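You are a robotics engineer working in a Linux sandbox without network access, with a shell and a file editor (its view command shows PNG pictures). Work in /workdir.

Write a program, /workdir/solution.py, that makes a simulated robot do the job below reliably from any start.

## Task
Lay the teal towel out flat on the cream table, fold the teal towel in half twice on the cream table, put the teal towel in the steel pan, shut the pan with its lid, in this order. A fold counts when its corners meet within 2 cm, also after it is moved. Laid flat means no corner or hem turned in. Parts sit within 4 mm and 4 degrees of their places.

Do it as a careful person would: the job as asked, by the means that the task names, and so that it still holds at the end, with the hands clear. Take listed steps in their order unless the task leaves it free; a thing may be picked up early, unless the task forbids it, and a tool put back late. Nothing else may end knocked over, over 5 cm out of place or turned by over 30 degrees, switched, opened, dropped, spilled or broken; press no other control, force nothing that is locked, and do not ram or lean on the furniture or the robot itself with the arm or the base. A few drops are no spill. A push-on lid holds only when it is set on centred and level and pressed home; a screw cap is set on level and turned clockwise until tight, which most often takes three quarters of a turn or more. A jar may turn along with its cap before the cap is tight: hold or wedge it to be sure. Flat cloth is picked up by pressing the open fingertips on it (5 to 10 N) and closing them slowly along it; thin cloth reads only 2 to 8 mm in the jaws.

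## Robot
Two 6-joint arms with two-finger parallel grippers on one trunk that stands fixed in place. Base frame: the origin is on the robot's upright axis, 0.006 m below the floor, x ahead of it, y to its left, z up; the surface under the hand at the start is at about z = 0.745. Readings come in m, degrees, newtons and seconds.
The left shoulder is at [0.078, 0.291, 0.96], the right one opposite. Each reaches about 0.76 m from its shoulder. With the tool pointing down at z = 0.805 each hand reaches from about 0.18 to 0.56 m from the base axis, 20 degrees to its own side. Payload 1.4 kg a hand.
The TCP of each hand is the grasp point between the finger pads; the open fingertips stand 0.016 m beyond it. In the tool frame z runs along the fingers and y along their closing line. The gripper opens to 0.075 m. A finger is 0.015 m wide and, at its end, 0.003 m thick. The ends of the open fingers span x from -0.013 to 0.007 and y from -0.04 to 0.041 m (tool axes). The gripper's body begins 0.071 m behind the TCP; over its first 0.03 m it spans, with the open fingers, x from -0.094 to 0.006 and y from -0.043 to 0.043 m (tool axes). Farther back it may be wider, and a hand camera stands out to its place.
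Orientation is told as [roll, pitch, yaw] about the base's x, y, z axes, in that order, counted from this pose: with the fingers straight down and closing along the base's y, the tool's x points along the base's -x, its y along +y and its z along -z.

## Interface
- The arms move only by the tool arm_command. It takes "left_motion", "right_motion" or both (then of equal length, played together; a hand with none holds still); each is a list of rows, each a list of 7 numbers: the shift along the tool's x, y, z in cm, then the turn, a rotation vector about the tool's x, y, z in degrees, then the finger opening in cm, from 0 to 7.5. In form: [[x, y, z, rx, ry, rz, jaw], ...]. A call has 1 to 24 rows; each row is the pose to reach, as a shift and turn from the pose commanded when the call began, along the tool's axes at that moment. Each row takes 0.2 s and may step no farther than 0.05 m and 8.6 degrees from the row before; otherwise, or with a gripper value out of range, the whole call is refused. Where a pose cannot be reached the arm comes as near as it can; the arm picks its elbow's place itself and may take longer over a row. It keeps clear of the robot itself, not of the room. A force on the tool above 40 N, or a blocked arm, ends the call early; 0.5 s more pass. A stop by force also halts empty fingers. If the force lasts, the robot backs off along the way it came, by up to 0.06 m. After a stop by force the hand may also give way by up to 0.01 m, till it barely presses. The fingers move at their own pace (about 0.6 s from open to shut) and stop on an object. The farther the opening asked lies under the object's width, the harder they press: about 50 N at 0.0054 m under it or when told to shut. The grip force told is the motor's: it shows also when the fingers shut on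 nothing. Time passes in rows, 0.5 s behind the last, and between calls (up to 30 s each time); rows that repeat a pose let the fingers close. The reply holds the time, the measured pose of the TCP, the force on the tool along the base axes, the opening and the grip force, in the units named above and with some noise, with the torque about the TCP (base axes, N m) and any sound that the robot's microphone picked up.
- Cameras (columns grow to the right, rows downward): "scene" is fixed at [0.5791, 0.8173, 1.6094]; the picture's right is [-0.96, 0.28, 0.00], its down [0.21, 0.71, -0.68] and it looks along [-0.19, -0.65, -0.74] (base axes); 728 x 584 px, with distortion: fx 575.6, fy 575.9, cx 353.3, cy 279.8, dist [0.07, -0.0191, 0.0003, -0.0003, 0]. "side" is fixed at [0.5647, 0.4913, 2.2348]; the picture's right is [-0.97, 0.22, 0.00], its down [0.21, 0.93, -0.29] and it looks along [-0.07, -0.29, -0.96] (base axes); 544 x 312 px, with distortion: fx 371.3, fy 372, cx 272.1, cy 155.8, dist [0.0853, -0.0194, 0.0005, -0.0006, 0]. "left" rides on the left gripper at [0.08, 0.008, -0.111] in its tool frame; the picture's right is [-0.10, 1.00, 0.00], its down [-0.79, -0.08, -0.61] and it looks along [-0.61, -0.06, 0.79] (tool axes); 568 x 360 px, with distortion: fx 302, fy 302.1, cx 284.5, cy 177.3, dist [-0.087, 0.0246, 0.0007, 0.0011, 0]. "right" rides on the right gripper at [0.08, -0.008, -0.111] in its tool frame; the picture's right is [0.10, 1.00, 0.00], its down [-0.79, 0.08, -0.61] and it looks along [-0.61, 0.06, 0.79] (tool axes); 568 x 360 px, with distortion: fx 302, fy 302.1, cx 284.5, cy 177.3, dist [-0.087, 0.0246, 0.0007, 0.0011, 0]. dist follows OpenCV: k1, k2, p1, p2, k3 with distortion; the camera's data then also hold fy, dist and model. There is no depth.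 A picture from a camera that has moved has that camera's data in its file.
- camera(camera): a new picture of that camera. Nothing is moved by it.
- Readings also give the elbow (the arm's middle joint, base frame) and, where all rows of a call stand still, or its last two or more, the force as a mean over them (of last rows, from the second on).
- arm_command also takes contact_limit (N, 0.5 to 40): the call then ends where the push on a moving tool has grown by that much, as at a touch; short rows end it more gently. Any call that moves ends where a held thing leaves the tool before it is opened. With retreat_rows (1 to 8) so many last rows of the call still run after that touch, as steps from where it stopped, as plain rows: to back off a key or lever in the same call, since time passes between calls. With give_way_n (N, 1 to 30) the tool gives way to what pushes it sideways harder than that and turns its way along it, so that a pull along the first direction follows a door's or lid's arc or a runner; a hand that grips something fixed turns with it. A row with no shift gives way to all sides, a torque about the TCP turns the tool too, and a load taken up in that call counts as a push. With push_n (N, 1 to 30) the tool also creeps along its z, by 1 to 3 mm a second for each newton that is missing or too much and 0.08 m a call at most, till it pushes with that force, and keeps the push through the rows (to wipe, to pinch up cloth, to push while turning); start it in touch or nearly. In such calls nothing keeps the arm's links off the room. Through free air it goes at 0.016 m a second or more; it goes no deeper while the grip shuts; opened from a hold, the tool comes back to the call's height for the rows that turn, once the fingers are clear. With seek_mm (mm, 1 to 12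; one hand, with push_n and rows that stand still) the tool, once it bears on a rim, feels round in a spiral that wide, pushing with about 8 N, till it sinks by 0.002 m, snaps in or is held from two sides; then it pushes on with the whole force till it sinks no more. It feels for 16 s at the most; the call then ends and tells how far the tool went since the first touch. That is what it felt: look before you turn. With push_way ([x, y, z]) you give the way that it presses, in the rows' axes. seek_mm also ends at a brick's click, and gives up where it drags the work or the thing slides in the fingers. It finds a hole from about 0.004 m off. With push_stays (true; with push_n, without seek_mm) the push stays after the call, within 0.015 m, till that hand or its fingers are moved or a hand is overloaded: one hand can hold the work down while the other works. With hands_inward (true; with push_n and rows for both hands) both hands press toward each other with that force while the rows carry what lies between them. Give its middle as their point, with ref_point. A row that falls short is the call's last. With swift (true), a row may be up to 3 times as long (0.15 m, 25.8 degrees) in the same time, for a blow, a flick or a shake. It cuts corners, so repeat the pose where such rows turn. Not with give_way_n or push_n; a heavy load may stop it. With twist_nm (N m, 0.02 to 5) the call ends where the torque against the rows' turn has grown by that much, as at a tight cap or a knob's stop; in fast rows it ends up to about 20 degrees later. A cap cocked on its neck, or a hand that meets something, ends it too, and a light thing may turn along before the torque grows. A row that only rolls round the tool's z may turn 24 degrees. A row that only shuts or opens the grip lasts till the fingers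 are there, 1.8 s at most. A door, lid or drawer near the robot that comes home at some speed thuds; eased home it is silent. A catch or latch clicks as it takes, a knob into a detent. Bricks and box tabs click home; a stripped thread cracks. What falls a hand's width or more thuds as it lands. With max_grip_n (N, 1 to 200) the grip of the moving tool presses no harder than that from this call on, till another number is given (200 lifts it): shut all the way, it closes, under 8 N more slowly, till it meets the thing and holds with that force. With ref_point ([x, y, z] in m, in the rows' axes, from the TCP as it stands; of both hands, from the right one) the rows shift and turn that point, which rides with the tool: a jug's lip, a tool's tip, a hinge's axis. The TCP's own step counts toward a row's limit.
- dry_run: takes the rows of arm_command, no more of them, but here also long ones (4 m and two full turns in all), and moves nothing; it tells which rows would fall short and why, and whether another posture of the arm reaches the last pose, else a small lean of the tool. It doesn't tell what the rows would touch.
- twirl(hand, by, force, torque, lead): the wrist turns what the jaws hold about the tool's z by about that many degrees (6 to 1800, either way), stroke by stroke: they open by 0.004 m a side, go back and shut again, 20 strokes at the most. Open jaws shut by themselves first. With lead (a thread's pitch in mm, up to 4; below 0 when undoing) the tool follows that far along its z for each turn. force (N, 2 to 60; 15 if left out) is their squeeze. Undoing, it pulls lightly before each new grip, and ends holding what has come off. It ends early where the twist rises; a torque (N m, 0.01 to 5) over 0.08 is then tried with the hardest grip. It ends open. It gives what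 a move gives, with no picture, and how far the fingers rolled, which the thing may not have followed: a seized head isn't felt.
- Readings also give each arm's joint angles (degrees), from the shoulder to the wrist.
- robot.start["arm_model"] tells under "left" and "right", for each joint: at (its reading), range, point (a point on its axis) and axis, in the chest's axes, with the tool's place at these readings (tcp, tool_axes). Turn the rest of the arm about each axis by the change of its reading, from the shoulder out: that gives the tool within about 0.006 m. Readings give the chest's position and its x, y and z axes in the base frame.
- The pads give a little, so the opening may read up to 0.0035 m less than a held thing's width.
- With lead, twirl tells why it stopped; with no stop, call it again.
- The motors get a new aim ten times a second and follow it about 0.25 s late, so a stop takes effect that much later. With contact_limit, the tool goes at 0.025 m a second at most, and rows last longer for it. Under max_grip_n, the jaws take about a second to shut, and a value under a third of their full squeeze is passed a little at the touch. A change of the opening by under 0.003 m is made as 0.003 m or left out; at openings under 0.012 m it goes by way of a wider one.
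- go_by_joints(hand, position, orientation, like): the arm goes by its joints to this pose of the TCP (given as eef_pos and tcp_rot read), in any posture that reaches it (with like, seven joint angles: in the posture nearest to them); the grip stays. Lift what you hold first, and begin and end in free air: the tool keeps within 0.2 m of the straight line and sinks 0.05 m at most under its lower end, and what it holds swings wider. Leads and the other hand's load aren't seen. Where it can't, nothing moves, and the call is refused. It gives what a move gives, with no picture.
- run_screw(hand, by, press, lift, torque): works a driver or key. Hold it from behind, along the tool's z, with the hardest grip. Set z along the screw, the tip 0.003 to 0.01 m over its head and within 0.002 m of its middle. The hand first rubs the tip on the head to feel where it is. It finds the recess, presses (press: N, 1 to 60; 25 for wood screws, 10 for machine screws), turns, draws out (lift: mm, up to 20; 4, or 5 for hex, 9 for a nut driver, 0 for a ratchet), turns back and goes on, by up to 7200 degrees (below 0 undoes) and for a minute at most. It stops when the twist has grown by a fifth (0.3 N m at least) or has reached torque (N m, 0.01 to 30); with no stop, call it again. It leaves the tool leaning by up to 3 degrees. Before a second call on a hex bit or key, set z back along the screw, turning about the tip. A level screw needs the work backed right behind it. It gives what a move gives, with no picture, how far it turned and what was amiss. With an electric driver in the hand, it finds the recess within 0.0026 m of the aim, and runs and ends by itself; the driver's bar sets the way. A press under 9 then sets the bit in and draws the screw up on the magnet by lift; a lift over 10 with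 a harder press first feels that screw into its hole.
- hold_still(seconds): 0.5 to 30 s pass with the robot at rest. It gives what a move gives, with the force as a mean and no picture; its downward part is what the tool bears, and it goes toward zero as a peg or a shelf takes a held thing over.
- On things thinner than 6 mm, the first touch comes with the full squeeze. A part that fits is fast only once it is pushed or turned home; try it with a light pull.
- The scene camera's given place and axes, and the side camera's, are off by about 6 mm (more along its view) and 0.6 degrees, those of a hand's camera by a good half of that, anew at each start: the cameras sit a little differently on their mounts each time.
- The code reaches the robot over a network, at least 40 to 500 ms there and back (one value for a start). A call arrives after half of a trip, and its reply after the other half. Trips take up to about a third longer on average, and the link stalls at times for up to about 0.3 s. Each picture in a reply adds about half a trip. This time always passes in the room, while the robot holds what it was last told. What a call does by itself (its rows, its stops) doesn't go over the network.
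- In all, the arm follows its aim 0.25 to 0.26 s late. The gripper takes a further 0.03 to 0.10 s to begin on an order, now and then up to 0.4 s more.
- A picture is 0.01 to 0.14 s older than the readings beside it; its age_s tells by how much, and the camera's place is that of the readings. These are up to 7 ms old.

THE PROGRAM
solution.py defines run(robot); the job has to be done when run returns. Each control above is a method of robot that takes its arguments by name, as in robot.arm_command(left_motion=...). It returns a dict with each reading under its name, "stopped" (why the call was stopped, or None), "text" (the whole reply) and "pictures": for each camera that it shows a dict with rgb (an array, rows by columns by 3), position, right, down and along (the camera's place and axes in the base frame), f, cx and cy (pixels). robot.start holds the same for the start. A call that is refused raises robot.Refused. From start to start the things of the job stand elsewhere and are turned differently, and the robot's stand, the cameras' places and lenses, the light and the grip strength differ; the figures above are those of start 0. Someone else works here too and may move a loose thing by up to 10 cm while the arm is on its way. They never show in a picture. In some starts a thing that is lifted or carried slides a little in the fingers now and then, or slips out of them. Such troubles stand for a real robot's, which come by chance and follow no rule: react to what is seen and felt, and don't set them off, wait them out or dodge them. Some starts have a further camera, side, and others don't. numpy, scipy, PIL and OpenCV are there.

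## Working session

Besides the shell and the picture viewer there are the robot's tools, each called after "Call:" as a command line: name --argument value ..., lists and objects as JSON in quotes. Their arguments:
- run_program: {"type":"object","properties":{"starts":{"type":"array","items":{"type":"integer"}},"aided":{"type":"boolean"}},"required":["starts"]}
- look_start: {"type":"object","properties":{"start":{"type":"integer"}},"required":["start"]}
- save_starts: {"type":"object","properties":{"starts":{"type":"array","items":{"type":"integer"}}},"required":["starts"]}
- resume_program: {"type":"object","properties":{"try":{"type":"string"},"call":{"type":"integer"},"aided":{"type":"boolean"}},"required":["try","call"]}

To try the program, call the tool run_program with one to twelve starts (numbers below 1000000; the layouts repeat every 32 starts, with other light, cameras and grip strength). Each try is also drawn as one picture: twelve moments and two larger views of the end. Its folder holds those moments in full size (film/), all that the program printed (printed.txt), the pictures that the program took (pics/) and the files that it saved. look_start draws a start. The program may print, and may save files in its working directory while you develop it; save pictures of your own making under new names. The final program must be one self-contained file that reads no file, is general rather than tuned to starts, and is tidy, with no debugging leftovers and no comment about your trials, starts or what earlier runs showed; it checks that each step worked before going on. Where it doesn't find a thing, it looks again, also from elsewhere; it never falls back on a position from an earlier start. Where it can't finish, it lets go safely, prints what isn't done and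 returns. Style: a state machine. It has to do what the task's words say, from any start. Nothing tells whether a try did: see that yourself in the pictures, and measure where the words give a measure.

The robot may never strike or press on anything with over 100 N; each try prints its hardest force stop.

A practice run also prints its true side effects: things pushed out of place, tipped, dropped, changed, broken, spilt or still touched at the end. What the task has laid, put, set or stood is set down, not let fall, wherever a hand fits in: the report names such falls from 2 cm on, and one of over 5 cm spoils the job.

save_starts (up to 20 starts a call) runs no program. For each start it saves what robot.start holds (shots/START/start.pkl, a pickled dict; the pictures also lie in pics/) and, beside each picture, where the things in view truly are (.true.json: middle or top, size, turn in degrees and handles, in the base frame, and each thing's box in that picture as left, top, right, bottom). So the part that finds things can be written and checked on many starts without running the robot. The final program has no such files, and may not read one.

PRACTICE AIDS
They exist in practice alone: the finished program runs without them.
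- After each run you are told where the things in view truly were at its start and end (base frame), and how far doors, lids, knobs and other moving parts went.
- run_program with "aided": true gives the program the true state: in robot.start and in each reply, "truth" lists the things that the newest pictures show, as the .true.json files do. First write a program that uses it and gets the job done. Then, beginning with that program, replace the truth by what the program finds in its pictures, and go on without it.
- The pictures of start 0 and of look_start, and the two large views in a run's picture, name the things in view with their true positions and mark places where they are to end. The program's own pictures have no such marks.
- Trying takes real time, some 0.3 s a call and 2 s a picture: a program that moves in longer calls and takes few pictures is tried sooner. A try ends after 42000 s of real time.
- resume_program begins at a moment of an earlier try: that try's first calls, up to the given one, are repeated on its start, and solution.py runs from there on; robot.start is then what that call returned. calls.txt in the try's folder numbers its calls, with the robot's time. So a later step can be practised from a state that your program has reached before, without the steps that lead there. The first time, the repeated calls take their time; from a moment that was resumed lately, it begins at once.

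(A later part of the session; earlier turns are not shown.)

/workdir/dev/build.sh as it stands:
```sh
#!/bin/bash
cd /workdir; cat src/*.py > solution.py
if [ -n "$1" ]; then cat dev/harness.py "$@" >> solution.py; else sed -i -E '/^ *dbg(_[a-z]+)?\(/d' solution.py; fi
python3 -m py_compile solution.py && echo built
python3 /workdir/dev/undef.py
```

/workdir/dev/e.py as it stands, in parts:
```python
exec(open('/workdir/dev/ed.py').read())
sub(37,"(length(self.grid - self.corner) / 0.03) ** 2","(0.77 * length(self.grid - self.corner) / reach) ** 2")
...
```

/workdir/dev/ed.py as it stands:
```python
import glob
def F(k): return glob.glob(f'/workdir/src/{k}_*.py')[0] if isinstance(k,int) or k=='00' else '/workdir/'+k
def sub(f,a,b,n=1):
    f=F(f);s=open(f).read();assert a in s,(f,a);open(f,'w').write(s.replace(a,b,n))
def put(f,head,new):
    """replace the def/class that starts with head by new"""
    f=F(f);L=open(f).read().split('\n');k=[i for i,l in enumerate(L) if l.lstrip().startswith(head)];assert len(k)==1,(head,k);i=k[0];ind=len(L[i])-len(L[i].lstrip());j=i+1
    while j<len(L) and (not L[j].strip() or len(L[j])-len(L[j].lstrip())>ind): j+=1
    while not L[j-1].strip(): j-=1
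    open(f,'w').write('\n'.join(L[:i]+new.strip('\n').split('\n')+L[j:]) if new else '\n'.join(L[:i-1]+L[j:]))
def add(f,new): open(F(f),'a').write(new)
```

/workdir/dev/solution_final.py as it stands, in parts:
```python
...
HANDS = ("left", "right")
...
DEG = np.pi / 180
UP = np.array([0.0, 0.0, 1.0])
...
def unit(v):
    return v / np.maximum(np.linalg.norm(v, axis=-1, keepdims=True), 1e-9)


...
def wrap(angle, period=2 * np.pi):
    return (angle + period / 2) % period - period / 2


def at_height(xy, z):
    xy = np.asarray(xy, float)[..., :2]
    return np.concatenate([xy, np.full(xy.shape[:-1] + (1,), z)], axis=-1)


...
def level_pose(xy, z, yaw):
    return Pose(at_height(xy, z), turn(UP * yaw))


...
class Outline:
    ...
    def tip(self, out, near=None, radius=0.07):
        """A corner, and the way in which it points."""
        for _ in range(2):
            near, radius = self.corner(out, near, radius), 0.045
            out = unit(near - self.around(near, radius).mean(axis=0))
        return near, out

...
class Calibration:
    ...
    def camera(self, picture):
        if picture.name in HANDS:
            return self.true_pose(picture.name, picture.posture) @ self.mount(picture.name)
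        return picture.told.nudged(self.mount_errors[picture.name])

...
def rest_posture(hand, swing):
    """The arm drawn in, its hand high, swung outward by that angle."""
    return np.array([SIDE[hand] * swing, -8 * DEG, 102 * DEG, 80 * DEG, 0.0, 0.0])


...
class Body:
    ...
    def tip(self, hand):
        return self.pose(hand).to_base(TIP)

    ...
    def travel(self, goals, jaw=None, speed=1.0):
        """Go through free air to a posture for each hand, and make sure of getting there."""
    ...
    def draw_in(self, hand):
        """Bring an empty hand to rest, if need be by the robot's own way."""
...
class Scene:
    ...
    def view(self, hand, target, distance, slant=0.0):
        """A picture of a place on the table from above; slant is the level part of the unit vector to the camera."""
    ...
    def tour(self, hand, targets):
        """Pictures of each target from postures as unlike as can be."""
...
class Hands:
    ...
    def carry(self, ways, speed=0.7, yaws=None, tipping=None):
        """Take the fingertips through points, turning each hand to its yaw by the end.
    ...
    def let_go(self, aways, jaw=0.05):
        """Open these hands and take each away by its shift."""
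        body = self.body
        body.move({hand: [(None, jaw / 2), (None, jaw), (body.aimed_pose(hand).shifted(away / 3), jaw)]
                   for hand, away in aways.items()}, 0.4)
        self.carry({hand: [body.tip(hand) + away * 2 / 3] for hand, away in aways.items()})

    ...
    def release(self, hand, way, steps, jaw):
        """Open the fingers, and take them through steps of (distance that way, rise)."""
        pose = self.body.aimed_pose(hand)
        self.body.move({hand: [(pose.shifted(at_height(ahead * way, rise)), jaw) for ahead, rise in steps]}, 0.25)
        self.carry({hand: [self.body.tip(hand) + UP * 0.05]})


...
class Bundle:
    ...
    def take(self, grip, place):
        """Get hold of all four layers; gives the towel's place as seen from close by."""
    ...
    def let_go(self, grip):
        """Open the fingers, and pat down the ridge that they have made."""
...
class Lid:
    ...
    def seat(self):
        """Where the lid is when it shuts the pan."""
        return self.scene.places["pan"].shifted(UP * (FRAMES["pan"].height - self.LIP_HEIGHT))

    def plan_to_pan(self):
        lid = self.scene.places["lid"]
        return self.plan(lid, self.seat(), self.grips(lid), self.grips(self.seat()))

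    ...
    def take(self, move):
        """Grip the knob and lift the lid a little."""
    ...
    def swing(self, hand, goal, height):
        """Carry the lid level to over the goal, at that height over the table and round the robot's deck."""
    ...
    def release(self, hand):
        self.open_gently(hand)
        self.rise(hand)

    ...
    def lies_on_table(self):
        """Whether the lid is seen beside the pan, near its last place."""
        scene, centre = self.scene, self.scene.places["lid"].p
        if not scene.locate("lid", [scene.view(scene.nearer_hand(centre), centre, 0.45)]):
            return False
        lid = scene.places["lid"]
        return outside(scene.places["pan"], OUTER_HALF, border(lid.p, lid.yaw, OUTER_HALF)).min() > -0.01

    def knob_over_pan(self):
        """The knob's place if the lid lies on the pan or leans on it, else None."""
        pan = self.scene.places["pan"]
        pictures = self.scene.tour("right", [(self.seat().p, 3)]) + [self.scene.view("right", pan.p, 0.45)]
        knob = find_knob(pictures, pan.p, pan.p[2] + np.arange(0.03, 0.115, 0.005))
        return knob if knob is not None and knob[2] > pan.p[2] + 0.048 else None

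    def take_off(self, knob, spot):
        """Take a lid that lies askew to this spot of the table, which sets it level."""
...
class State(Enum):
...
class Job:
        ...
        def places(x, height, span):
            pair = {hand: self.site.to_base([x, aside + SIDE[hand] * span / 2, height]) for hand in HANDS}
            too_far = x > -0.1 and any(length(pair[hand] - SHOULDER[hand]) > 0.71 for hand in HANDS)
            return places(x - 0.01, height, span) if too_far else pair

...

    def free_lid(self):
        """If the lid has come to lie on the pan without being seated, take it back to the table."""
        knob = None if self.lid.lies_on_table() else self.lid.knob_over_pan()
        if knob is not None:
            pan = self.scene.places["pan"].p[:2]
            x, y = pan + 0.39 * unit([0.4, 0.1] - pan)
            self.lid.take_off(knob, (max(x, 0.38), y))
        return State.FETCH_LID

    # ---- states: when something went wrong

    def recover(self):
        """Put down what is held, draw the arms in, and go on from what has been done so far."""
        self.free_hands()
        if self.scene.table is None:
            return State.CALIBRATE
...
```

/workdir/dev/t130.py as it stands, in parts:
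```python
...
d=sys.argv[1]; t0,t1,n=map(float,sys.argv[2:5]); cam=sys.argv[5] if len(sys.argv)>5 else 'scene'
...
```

```bash
cd /workdir; cp dev/solution_final.py solution.py; python3 - <<'EOF'
import numpy as np, itertools
C={2032:([[0.284,-0.421,0.764],[0.279,-0.417,0.743],[0.28,-0.425,0.748],[0.271,-0.422,0.751]],[0.382,-0.35,0.766],[0.38,-0.349,0.808]),
2033:([[0.152,-0.621,0.754],[0.151,-0.618,0.748],[0.146,-0.617,0.741],[0.137,-0.622,0.758]],[0.03,-0.569,0.763],[0.028,-0.57,0.805]),
2034:([[0.532,-0.569,0.751],[0.535,-0.579,0.755],[0.528,-0.574,0.766],[0.528,-0.583,0.747]],[0.406,-0.547,0.77],[0.405,-0.548,0.812]),
2035:([[0.652,-0.272,0.753],[0.65,-0.284,0.771],[0.666,-0.283,0.767],[0.655,-0.278,0.759]],[0.527,-0.32,0.776],[0.527,-0.319,0.818]),
2036:([[0.671,-0.314,0.763],[0.673,-0.319,0.745],[0.673,-0.321,0.752],[0.672,-0.327,0.758]],[0.576,-0.218,0.768],[0.575,-0.217,0.81]),
2037:([[0.205,-0.755,0.756],[0.2,-0.764,0.742],[0.193,-0.752,0.746],[0.206,-0.759,0.75]],[0.12,-0.655,0.763],[0.12,-0.656,0.805]),
2038:([[0.504,-0.514,0.754],[0.513,-0.513,0.774],[0.504,-0.523,0.768],[0.513,-0.513,0.758]],[0.505,-0.383,0.775],[0.505,-0.385,0.817]),
2039:([[0.358,-0.512,0.748],[0.361,-0.506,0.743],[0.368,-0.507,0.738],[0.367,-0.506,0.759]],[0.464,-0.426,0.761],[0.464,-0.425,0.803]),
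2040:([[0.419,-0.472,0.768],[0.429,-0.474,0.759],[0.436,-0.479,0.756],[0.432,-0.475,0.774]],[0.54,-0.416,0.779],[0.54,-0.415,0.821]),
2042:([[0.574,-0.488,0.752],[0.581,-0.491,0.761],[0.568,-0.495,0.764],[0.567,-0.483,0.748]],[0.45,-0.49,0.771],[0.449,-0.492,0.813])}
for k,(c,p,l) in C.items():
    c=np.array(c);P=list(itertools.combinations(range(4),2));d=np.subtract(l,p)
    print(k,'corners level',round(1000*max(np.linalg.norm((c[a]-c[b])[:2]) for a,b in P)),'3d',round(1000*max(np.linalg.norm(c[a]-c[b]) for a,b in P)),'lid off',round(1000*np.linalg.norm(d[:2]),1),'up',round(1000*d[2]))
EOF
python3 dev/t130.py runs/132_start2043 2920 3200 20 right; cp dev/t.png dev/t1.png; python3 dev/t130.py runs/132_start2041 0 5400 20; awk '$2>2975 && $2<3062' runs/132_start2043/calls.txt | tr '\n' ';'; sed -n 158,200p src/50_body.py; sed -n 132,154p src/60_world.py; sed -n 186,213p src/60_world.py
```

```text
2032 corners level 13 3d 22 lid off 2.2 up 42
2033 corners level 15 3d 20 lid off 2.2 up 42
2034 corners level 15 3d 21 lid off 1.4 up 42
2035 corners level 18 3d 23 lid off 1.0 up 42
2036 corners level 13 3d 19 lid off 1.4 up 42
2037 corners level 15 3d 17 lid off 1.0 up 42
2038 corners level 13 3d 22 lid off 2.0 up 42
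2039 corners level 11 3d 21 lid off 1.0 up 42
2040 corners level 18 3d 22 lid off 1.0 up 42
2042 corners level 16 3d 21 lid off 2.2 up 42
1636 2976.4 s arm_command;1637 2977.5 s arm_command;1638 2977.7 s camera;1639 2980.1 s arm_command;1640 2982.8 s arm_command;1641 2984.1 s arm_command;1642 2985.7 s arm_command;1643 2987.0 s arm_command;1644 2988.5 s arm_command;1645 2991.5 s arm_command;1646 2995.1 s arm_command;1647 2995.2 s camera;1648 2997.2 s arm_command;1649 2997.3 s camera;1650 2998.7 s arm_command;1651 3001.5 s arm_command;1652 3001.7 s camera;1653 3005.5 s arm_command;1654 3005.7 s camera;1655 3008.4 s arm_command;1656 3008.6 s camera;1657 3010.0 s arm_command;1658 3011.2 s arm_command;1659 3012.2 s arm_command;1660 3013.1 s arm_command;1661 3015.2 s arm_command;1662 3016.2 s arm_command;1663 3016.4 s camera;1664 3021.5 s arm_command;1665 3024.2 s arm_command;1666 3025.5 s arm_command;1667 3027.1 s arm_command;1668 3028.4 s arm_command;1669 3029.9 s arm_command;1670 3032.1 s arm_command;1671 3036.1 s arm_command;1672 3036.3 s camera;1673 3039.6 s arm_command;1674 3039.8 s camera;1675 3042.7 s arm_command;1676 3042.9 s camera;1677 3048.5 s arm_command;1678 3049.8 s arm_command;1679 3049.9 s camera;1680 3051.6 s arm_command;1681 3051.8 s camera;1682 3055.2 s arm_command;1683 3055.3 s camera;1684 3057.7 s arm_command;1685 3057.8 s camera;    def send(self, rows, options):
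        motions = {}
        for hand in rows:
            back = self.aim[hand].inverse()
            motions[hand + "_motion"] = [
                np.r_[100 * (back @ pose).p, turn_vector((back @ pose).axes) / DEG, np.clip(100 * jaw, 0, 7.5)].tolist()
                for pose, jaw in rows[hand]]
        try:
            self.readings = self.robot.arm_command(**motions, **options)
        except self.robot.Refused as refusal:
            raise StepFailed(f"a move was refused: {refusal}") from refusal
        stopped = self.readings["stopped"] or "out of reach" in self.readings["text"]
        for hand in rows:
            if stopped:
                self.take_up_aim(hand, [(self.aim[hand], self.jaw[hand])] + rows[hand])
            else:
                self.aim[hand], self.jaw[hand] = rows[hand][-1]
        return not stopped

    def take_up_aim(self, hand, rows):
        """After a stop the aim lies on the rows' line, as far along as the tool got."""
        read = self.read_pose(hand)
        passed = [(a.towards(b, share), jaw) for (a, _), (b, jaw) in zip(rows, rows[1:])
                  for share in np.linspace(0, 1, 21)]
        pose, self.jaw[hand] = min(
            passed, key=lambda row: length(row[0].p - read.p) + 0.05 * np.linalg.norm(row[0].axes - read.axes))
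        self.aim[hand] = read if "measured" in self.readings["text"] or length(pose.p - read.p) > 0.008 else pose

    def sink(self, hand, pose, jaw, heights):
        """Come down to a pose step by step, each step making up for what the last one missed sideways."""
        offset = np.zeros(3)
        for index, height in enumerate(heights):
            if not self.play({hand: [(pose.shifted(offset + UP * height), jaw)]}, 0.25 if index else 0.7):
                raise StepFailed("a hand was held up on its way down")
            offset = np.clip(offset + 0.8 * at_height(pose.p - self.pose(hand).p, 0.0), -0.012, 0.012)

    def wait(self, seconds):
        self.readings = self.robot.hold_still(seconds=seconds)

    def route(self, goals):
        """Postures on the way to these, joint by joint; None if the robot would be in its own way."""
        now = {hand: self.aimed_posture(hand) for hand in HANDS}
        count = max(1, int(np.ceil(max(np.abs(goals[hand] - now[hand]).max() for hand in goals) / (14 * DEG))))
            pictures.append(self.body.look(hand))
        return pictures

    def search(self):
        """Find the lid and the pan roughly, anywhere on the table."""
        area = at_height(plan_grid((0.42, 0), 0, 0.6, 0.1)[:, 3:10].reshape(-1, 2), self.table_z)
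        self.clear_view(area)
        found = {}
        pictures = [self.body.look("scene")]
        for swing in (-35, 0, 35, 70, None):
            for picture, name in itertools.product(pictures, FRAMES):
                score, place = search_frame(picture, name, self.table_z,
                                            avoid=found["lid"][1] if name == "pan" and "lid" in found else None)
                if score > found.get(name, (0.45,))[0]:
                    found[name] = (score, place)
            if swing is None or len(found) == 2 and min(score for score, _ in found.values()) > 0.55:
                break
            self.body.travel({hand: rest_posture(hand, swing * DEG) for hand in HANDS})
            pictures = [self.body.look(hand) for hand in HANDS]
        if len(found) < 2:
            raise StepFailed("the lid or the pan wasn't found")
        self.places = {name: place for name, (_, place) in found.items()}

    def nearer_hand(self, point):
        return min(HANDS, key=lambda hand: length((point[:2] - SHOULDER[hand][:2])))

    def locate(self, name, pictures):
        """Bring a thing's place up to date; False if the pictures don't show it near its last place."""
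        known = self.places[name]
        place, share = refine_place(pictures, name, known)
        if share < self.SURE or length(place.p - known.p) > 0.01:
            other = next(self.places[key] for key in FRAMES if key != name)
            for picture in pictures:
                score, rough = search_frame(picture, name, self.table_z, known.p, 0.36, avoid=other)
                if rough is not None:
                    anew, agreeing = refine_place(pictures, name, rough, (9, 5, 3))
                    if agreeing > share + (-0.05 if score > 0.62 else 0.1):
                        place, share = anew, agreeing
        if share > self.LIKELY:
            self.places[name] = place
        return share > self.LIKELY

    def has_moved(self, name):
        """Whether the scene camera shows a thing at another place than its last."""
        known = self.places[name]
        self.locate(name, [self.body.look("scene")])
        if (length(self.places[name].p - known.p) < 0.015
            and abs(wrap(self.places[name].yaw - known.yaw, np.pi)) < 4 * DEG):
            self.places[name] = known
        return self.places[name] is not known
```

View /workdir/dev/t1.png

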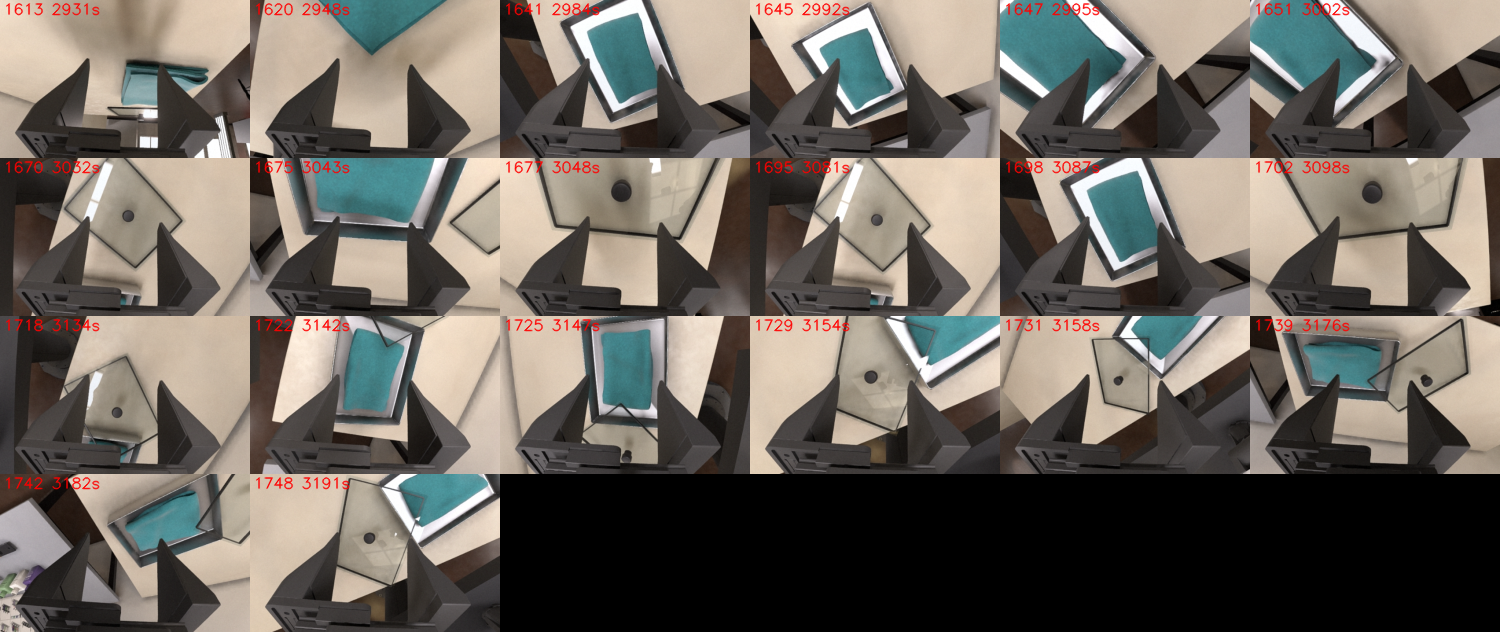

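View /workdir/dev/t.png

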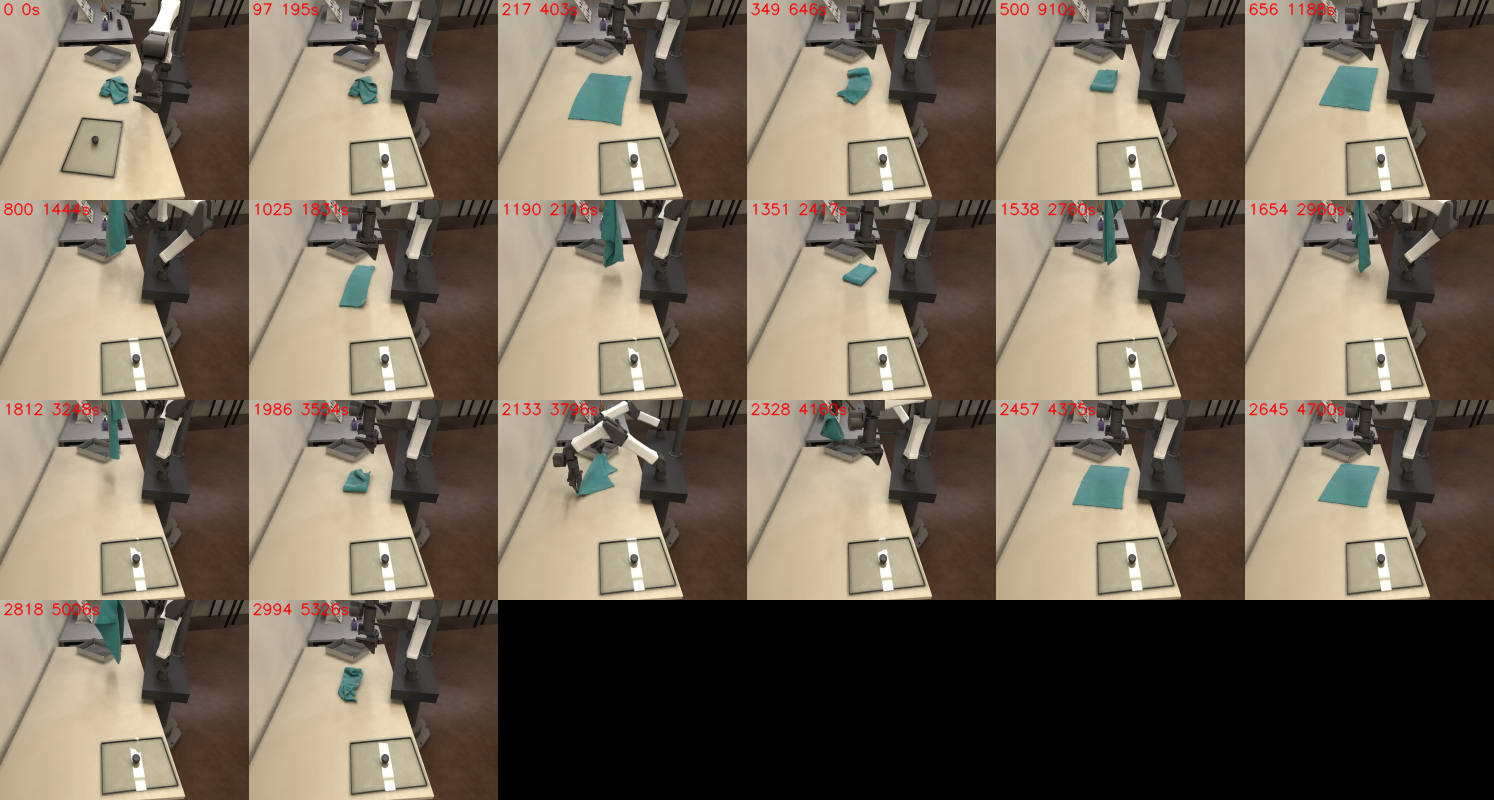

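```bash
cd /workdir; python3 - <<'EOF'
exec(open('/workdir/dev/ed.py').read())
put(75,'def knob_over_pan(','''
    def knob_over_pan(self, aside=(0.0, 0.0)):
        """The knob's place if the lid lies on the pan or leans on it, else None; aside shifts where it is sought."""
        pan, shift = self.scene.places["pan"], np.r_[aside, 0.0]
        pictures = self.scene.tour("right", [(self.seat().p + shift, 3)])
        pictures += [self.scene.view("right", pan.p + shift, 0.45)]
        knob = find_knob(pictures, pan.p + shift, pan.p[2] + np.arange(0.03, 0.115, 0.005))
        return knob if knob is not None and knob[2] > pan.p[2] + 0.048 else None
''')
put(80,'def free_lid(','''
    def free_lid(self):
        """If the lid lies askew on the pan or leans on it, take it back to the table.

        Its knob is sought over the pan and, every other time, on the side from which the lid is brought.
        """
        pan = self.scene.places["pan"].p[:2]
        way = unit([0.4, 0.1] - pan)
        aside = 0.0 if self.visits[State.FREE_LID] % 2 else 0.2
        knob = None if self.lid.lies_on_table() else self.lid.knob_over_pan(aside * way)
        if knob is not None:
            x, y = pan + 0.39 * way
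            self.lid.take_off(knob, (max(x, 0.38), y))
        return State.FETCH_LID
''')
EOF
python3 dev/wrap.py; dev/build.sh; cp solution.py dev/solution_final2.py; diff dev/solution_final.py solution.py
cat >> solution.py <<'EOF'


class Practice(Job):
    leaned = False

    def is_hopeless(self):
        print(round(self.body.readings["t"]), self.state.name)
        return time.time() - self.began > 840 or super().is_hopeless()

    def take_tail(self):
        h, sc = self.holder, self.scene
        s = np.array([0.66, 0.26]) if h == "left" else np.array([0.66, -0.1])
        self.hands.carry({h: [self.body.tip(h) + UP * .05, at_height(self.body.tip(h), sc.table_z + .4),
                              at_height(s, sc.table_z + .4), at_height(s, sc.table_z + .08)]}, .7)
        self.hands.let_go({h: UP * .12})
        self.body.draw_in(h)
        self.stowed = True
        return State.FETCH_LID

    def shut_pan(self):
        if self.leaned:
            return super().shut_pan()
        self.body.travel({"left": rest_posture("left", 30 * DEG)})
        move = self.lid.plan_to_pan()
        self.lid.take(move)
        pan, yaw = self.scene.places["pan"], self.lid.taken_from.yaw
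        self.lid.swing(move.hand, level_pose(self.lid.taken_from.p, pan.p[2], yaw), 0.08)
        self.lid.swing(move.hand, level_pose(pan.p[:2] + [0.007, 0.262], pan.p[2], yaw + wrap(40 * DEG - yaw, np.pi)), 0.08)
        self.lid.release(move.hand)
        self.leaned = True
        return State.RECOVER


_find_knob = find_knob


def find_knob(*a):
    knob = _find_knob(*a)
    print("knob", knob, "sought at", a[1])
    return knob


def run(robot):
    start = dict(robot.hold_still(seconds=0.5))
    start["pictures"] = {name: robot.camera(camera=name)["pictures"][name] for name in HANDS + ("scene",)}
    robot.start = start
    Practice(robot).run()
EOF
python3 -m py_compile solution.py
```

```text
built
undefined set() set() unused set()
2121,2125c2121,2126
<     def knob_over_pan(self):
<         """The knob's place if the lid lies on the pan or leans on it, else None."""
<         pan = self.scene.places["pan"]
<         pictures = self.scene.tour("right", [(self.seat().p, 3)]) + [self.scene.view("right", pan.p, 0.45)]
<         knob = find_knob(pictures, pan.p, pan.p[2] + np.arange(0.03, 0.115, 0.005))
---
>     def knob_over_pan(self, aside=(0.0, 0.0)):
>         """The knob's place if the lid lies on the pan or leans on it, else None; aside shifts where it is sought."""
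>         pan, shift = self.scene.places["pan"], np.r_[aside, 0.0]
>         pictures = self.scene.tour("right", [(self.seat().p + shift, 3)])
>         pictures += [self.scene.view("right", pan.p + shift, 0.45)]
>         knob = find_knob(pictures, pan.p + shift, pan.p[2] + np.arange(0.03, 0.115, 0.005))
2797,2798c2798,2805
<         """If the lid has come to lie on the pan without being seated, take it back to the table."""
<         knob = None if self.lid.lies_on_table() else self.lid.knob_over_pan()
---
>         """If the lid lies askew on the pan or leans on it, take it back to the table.
> 
>         Its knob is sought over the pan and, every other time, on the side from which the lid is brought.
>         """
>         pan = self.scene.places["pan"].p[:2]
>         way = unit([0.4, 0.1] - pan)
>         aside = 0.0 if self.visits[State.FREE_LID] % 2 else 0.2
>         knob = None if self.lid.lies_on_table() else self.lid.knob_over_pan(aside * way)
2800,2801c2807
<             pan = self.scene.places["pan"].p[:2]
<             x, y = pan + 0.39 * unit([0.4, 0.1] - pan)
---
>             x, y = pan + 0.39 * way
```

Call:
resume_program --try "132_start2043" --call 1

```text
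start 2043: the program ran to its end; ended at 478 s after 256 calls; force stops 0; side effects: none; picture: runs/133_start2043/film.png
truly, at the start (base frame, m): teal towel middle [0.54, 0.102, 0.755], its own corners [[0.628, 0.17, 0.74], [0.554, 0.024, 0.737], [0.562, 0.088, 0.8], [0.425, 0.194, 0.737]], 29% lying open; cream table top [0.622, 0.024, 0.734], turned -99.0 degrees; steel pan top [0.422, -0.379, 0.738], turned 180.0 degrees; steel pan middle [0.422, -0.379, 0.764], turned 180.0 degrees; clear pan lid middle [0.605, 0.461, 0.754], turned 82.0 degrees
truly, at the end (base frame, m): teal towel middle [0.676, 0.199, 0.765], its own corners [[0.681, 0.295, 0.737], [0.64, 0.175, 0.737], [0.639, 0.288, 0.737], [0.624, 0.201, 0.789]], 17% lying open; cream table top [0.622, 0.024, 0.734], turned -99.0 degrees; steel pan top [0.423, -0.375, 0.738], turned 179.0 degrees; steel pan middle [0.423, -0.375, 0.764], turned 179.0 degrees; clear pan lid middle [0.424, -0.374, 0.806], turned -1.0 degrees
2 CALIBRATE
65 CLEAR_SITE
100 CLEAR_SITE
102 INSPECT
113 GRAB
134 TAKE_TAIL
149 FETCH_LID
179 FETCH_LID
188 SHUT_PAN
216 s, SHUT_PAN: something slipped out of the fingers
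216 RECOVER
227 FREE_LID
knob None sought at [ 0.42134941 -0.37805769  0.73379103]
244 FETCH_LID
251 SHUT_PAN
knob [ 0.43075901 -0.04840071  0.76579103] sought at [ 0.43275901 -0.05640071  0.73379103]
298 RECOVER
309 FREE_LID
knob [ 0.42042658 -0.11625684  0.79379103] sought at [ 0.41242658 -0.17825684  0.73379103]
350 FETCH_LID
358 SHUT_PAN
459 CHECK_LID
knob [ 0.42479581 -0.37677652  0.79879103] sought at [ 0.41879581 -0.38277652  0.73379103]
```

```bash
cd /workdir; cp dev/solution_final.py solution.py
```

```text
(no output)
```

```bash
cd /workdir; ls; ls dev | tail -50; diff dev/solution_final.py dev/solution_final2.py; cmp solution.py dev/solution_final.py && echo same; wc -l solution.py
```

```text
__pycache__
dev
pics
runs
shots
solution.py
src
start0
t72.py
t73.py
t74.py
t75.py
t8.py
t80.py
t81.py
t82.py
t83.py
t84.py
t85.py
t86.py
t87.py
t88.py
t89.py
t9.py
t90.py
t91.py
t92.py
t93.py
t94.py
t95.py
t96.py
t97.py
t98.py
t99.py
tally.py
undef.py
var.py
var_lid.py
var_lid2.py
wrap.py
x.sh
x1.py
x_lib.py
y.sh
y1.py
y2.py
y2.sh
y3.py
y4.py
y_lib.py
z1.py
z2.py
z3.py
z4.py
z5.py
z6.py
z7.py
z_lib.py
2121,2125c2121,2126
<     def knob_over_pan(self):
<         """The knob's place if the lid lies on the pan or leans on it, else None."""
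<         pan = self.scene.places["pan"]
<         pictures = self.scene.tour("right", [(self.seat().p, 3)]) + [self.scene.view("right", pan.p, 0.45)]
<         knob = find_knob(pictures, pan.p, pan.p[2] + np.arange(0.03, 0.115, 0.005))
---
>     def knob_over_pan(self, aside=(0.0, 0.0)):
>         """The knob's place if the lid lies on the pan or leans on it, else None; aside shifts where it is sought."""
>         pan, shift = self.scene.places["pan"], np.r_[aside, 0.0]
>         pictures = self.scene.tour("right", [(self.seat().p + shift, 3)])
>         pictures += [self.scene.view("right", pan.p + shift, 0.45)]
>         knob = find_knob(pictures, pan.p + shift, pan.p[2] + np.arange(0.03, 0.115, 0.005))
2797,2798c2798,2805
<         """If the lid has come to lie on the pan without being seated, take it back to the table."""
<         knob = None if self.lid.lies_on_table() else self.lid.knob_over_pan()
---
>         """If the lid lies askew on the pan or leans on it, take it back to the table.
> 
>         Its knob is sought over the pan and, every other time, on the side from which the lid is brought.
>         """
>         pan = self.scene.places["pan"].p[:2]
>         way = unit([0.4, 0.1] - pan)
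>         aside = 0.0 if self.visits[State.FREE_LID] % 2 else 0.2
>         knob = None if self.lid.lies_on_table() else self.lid.knob_over_pan(aside * way)
2800,2801c2807
<             pan = self.scene.places["pan"].p[:2]
<             x, y = pan + 0.39 * unit([0.4, 0.1] - pan)
---
>             x, y = pan + 0.39 * way
same
2859 solution.py
```

```bash
cd /workdir && cp dev/solution_final2.py solution.py && python3 -m py_compile solution.py && echo compiled
grep -n -i -E "dbg|practice|truth|open\(|imwrite|pickle|np\.load|np\.save" solution.py | head
grep -n "MOST_SECONDS" solution.py
python3 -c "
import importlib.util
s=importlib.util.spec_from_file_location('s','/workdir/solution.py');m=importlib.util.module_from_spec(s);s.loader.exec_module(m);print('run' in dir(m))"
python3 -m pyflakes solution.py 2>&1 | head; sed -n 2790,2866p solution.py
```

```text
compiled
2264:    MOST_SECONDS = 36000           # by the wall clock, for the towel in all
2312:        late = (time.time() - self.began > self.MOST_SECONDS
True
python3.13: No module named pyflakes
        knob = self.lid.knob_over_pan()
        if knob is not None and length((knob - self.scene.places["pan"].p)[:2]) > 0.06:
            return State.FREE_LID
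        for hand in HANDS:
            self.body.draw_in(hand)
        return State.DONE

    def free_lid(self):
        """If the lid lies askew on the pan or leans on it, take it back to the table.

        Its knob is sought over the pan and, every other time, on the side from which the lid is brought.
        """
        pan = self.scene.places["pan"].p[:2]
        way = unit([0.4, 0.1] - pan)
        aside = 0.0 if self.visits[State.FREE_LID] % 2 else 0.2
        knob = None if self.lid.lies_on_table() else self.lid.knob_over_pan(aside * way)
        if knob is not None:
            x, y = pan + 0.39 * way
            self.lid.take_off(knob, (max(x, 0.38), y))
        return State.FETCH_LID

    # ---- states: when something went wrong

    def recover(self):
        """Put down what is held, draw the arms in, and go on from what has been done so far."""
        self.free_hands()
        if self.scene.table is None:
            return State.CALIBRATE
        if self.stowed:
            return State.FREE_LID
        failed = self.failures[-1]
        if self.failures.count(failed) % 3 == 0:
            self.begin_anew()
        if self.folds == 0:
            return State.CLEAR_SITE
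        return State.CHECK_PAN if self.folds == 2 and self.in_pan() else State.INSPECT

    def give_up(self):
        steps = ("lay the towel out flat and fold it", "fold it again", "put it in the pan", "shut the pan")
        print("Not done: " + "; ".join(steps[self.folds + self.stowed:]))
        self.free_hands()
        return State.DONE

    def free_hands(self):
        """First the empty hands, so that they are out of the way of the others."""
        body = self.body
        holding = [hand for hand in HANDS if body.holds(hand) and self.failures[-1:] != [State.MOVE_PAN]]
        self.withdraw([hand for hand in HANDS if hand not in holding])
        with suppress(StepFailed):
            if holding and body.opening(holding[0]) > Lid.KNOB_WIDTHS[0]:
                self.lid.put_back(holding[0])
            elif holding:
                self.put_back(holding)
        self.withdraw(holding)

    def raised(self, hand, height):
        """The place of the fingertips, if they rise to at least that height."""
        tip = self.body.tip(hand)
        return at_height(tip, max(tip[2], self.scene.table_z + height))

    def withdraw(self, hands):
        for hand in hands:
            with suppress(StepFailed):
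                self.hands.let_go({hand: self.raised(hand, 0.16) - self.body.tip(hand)})
        for hand in hands:
            self.body.draw_in(hand)

    def put_back(self, holding):
        """Lay the towel down on the site."""
        ways = self.both(*(((0, 0.45, -0.2), (0, 0.03, 0.26)) if len(holding) == 1 else
                           ((-0.02, 0.3, 0.24), (0.02, 0.03, 0.24))))
        self.hands.carry({hand: np.vstack([self.raised(hand, 0.1), ways[hand]]) for hand in holding}, 0.5)


def run(robot):
    Job(robot).run()
```

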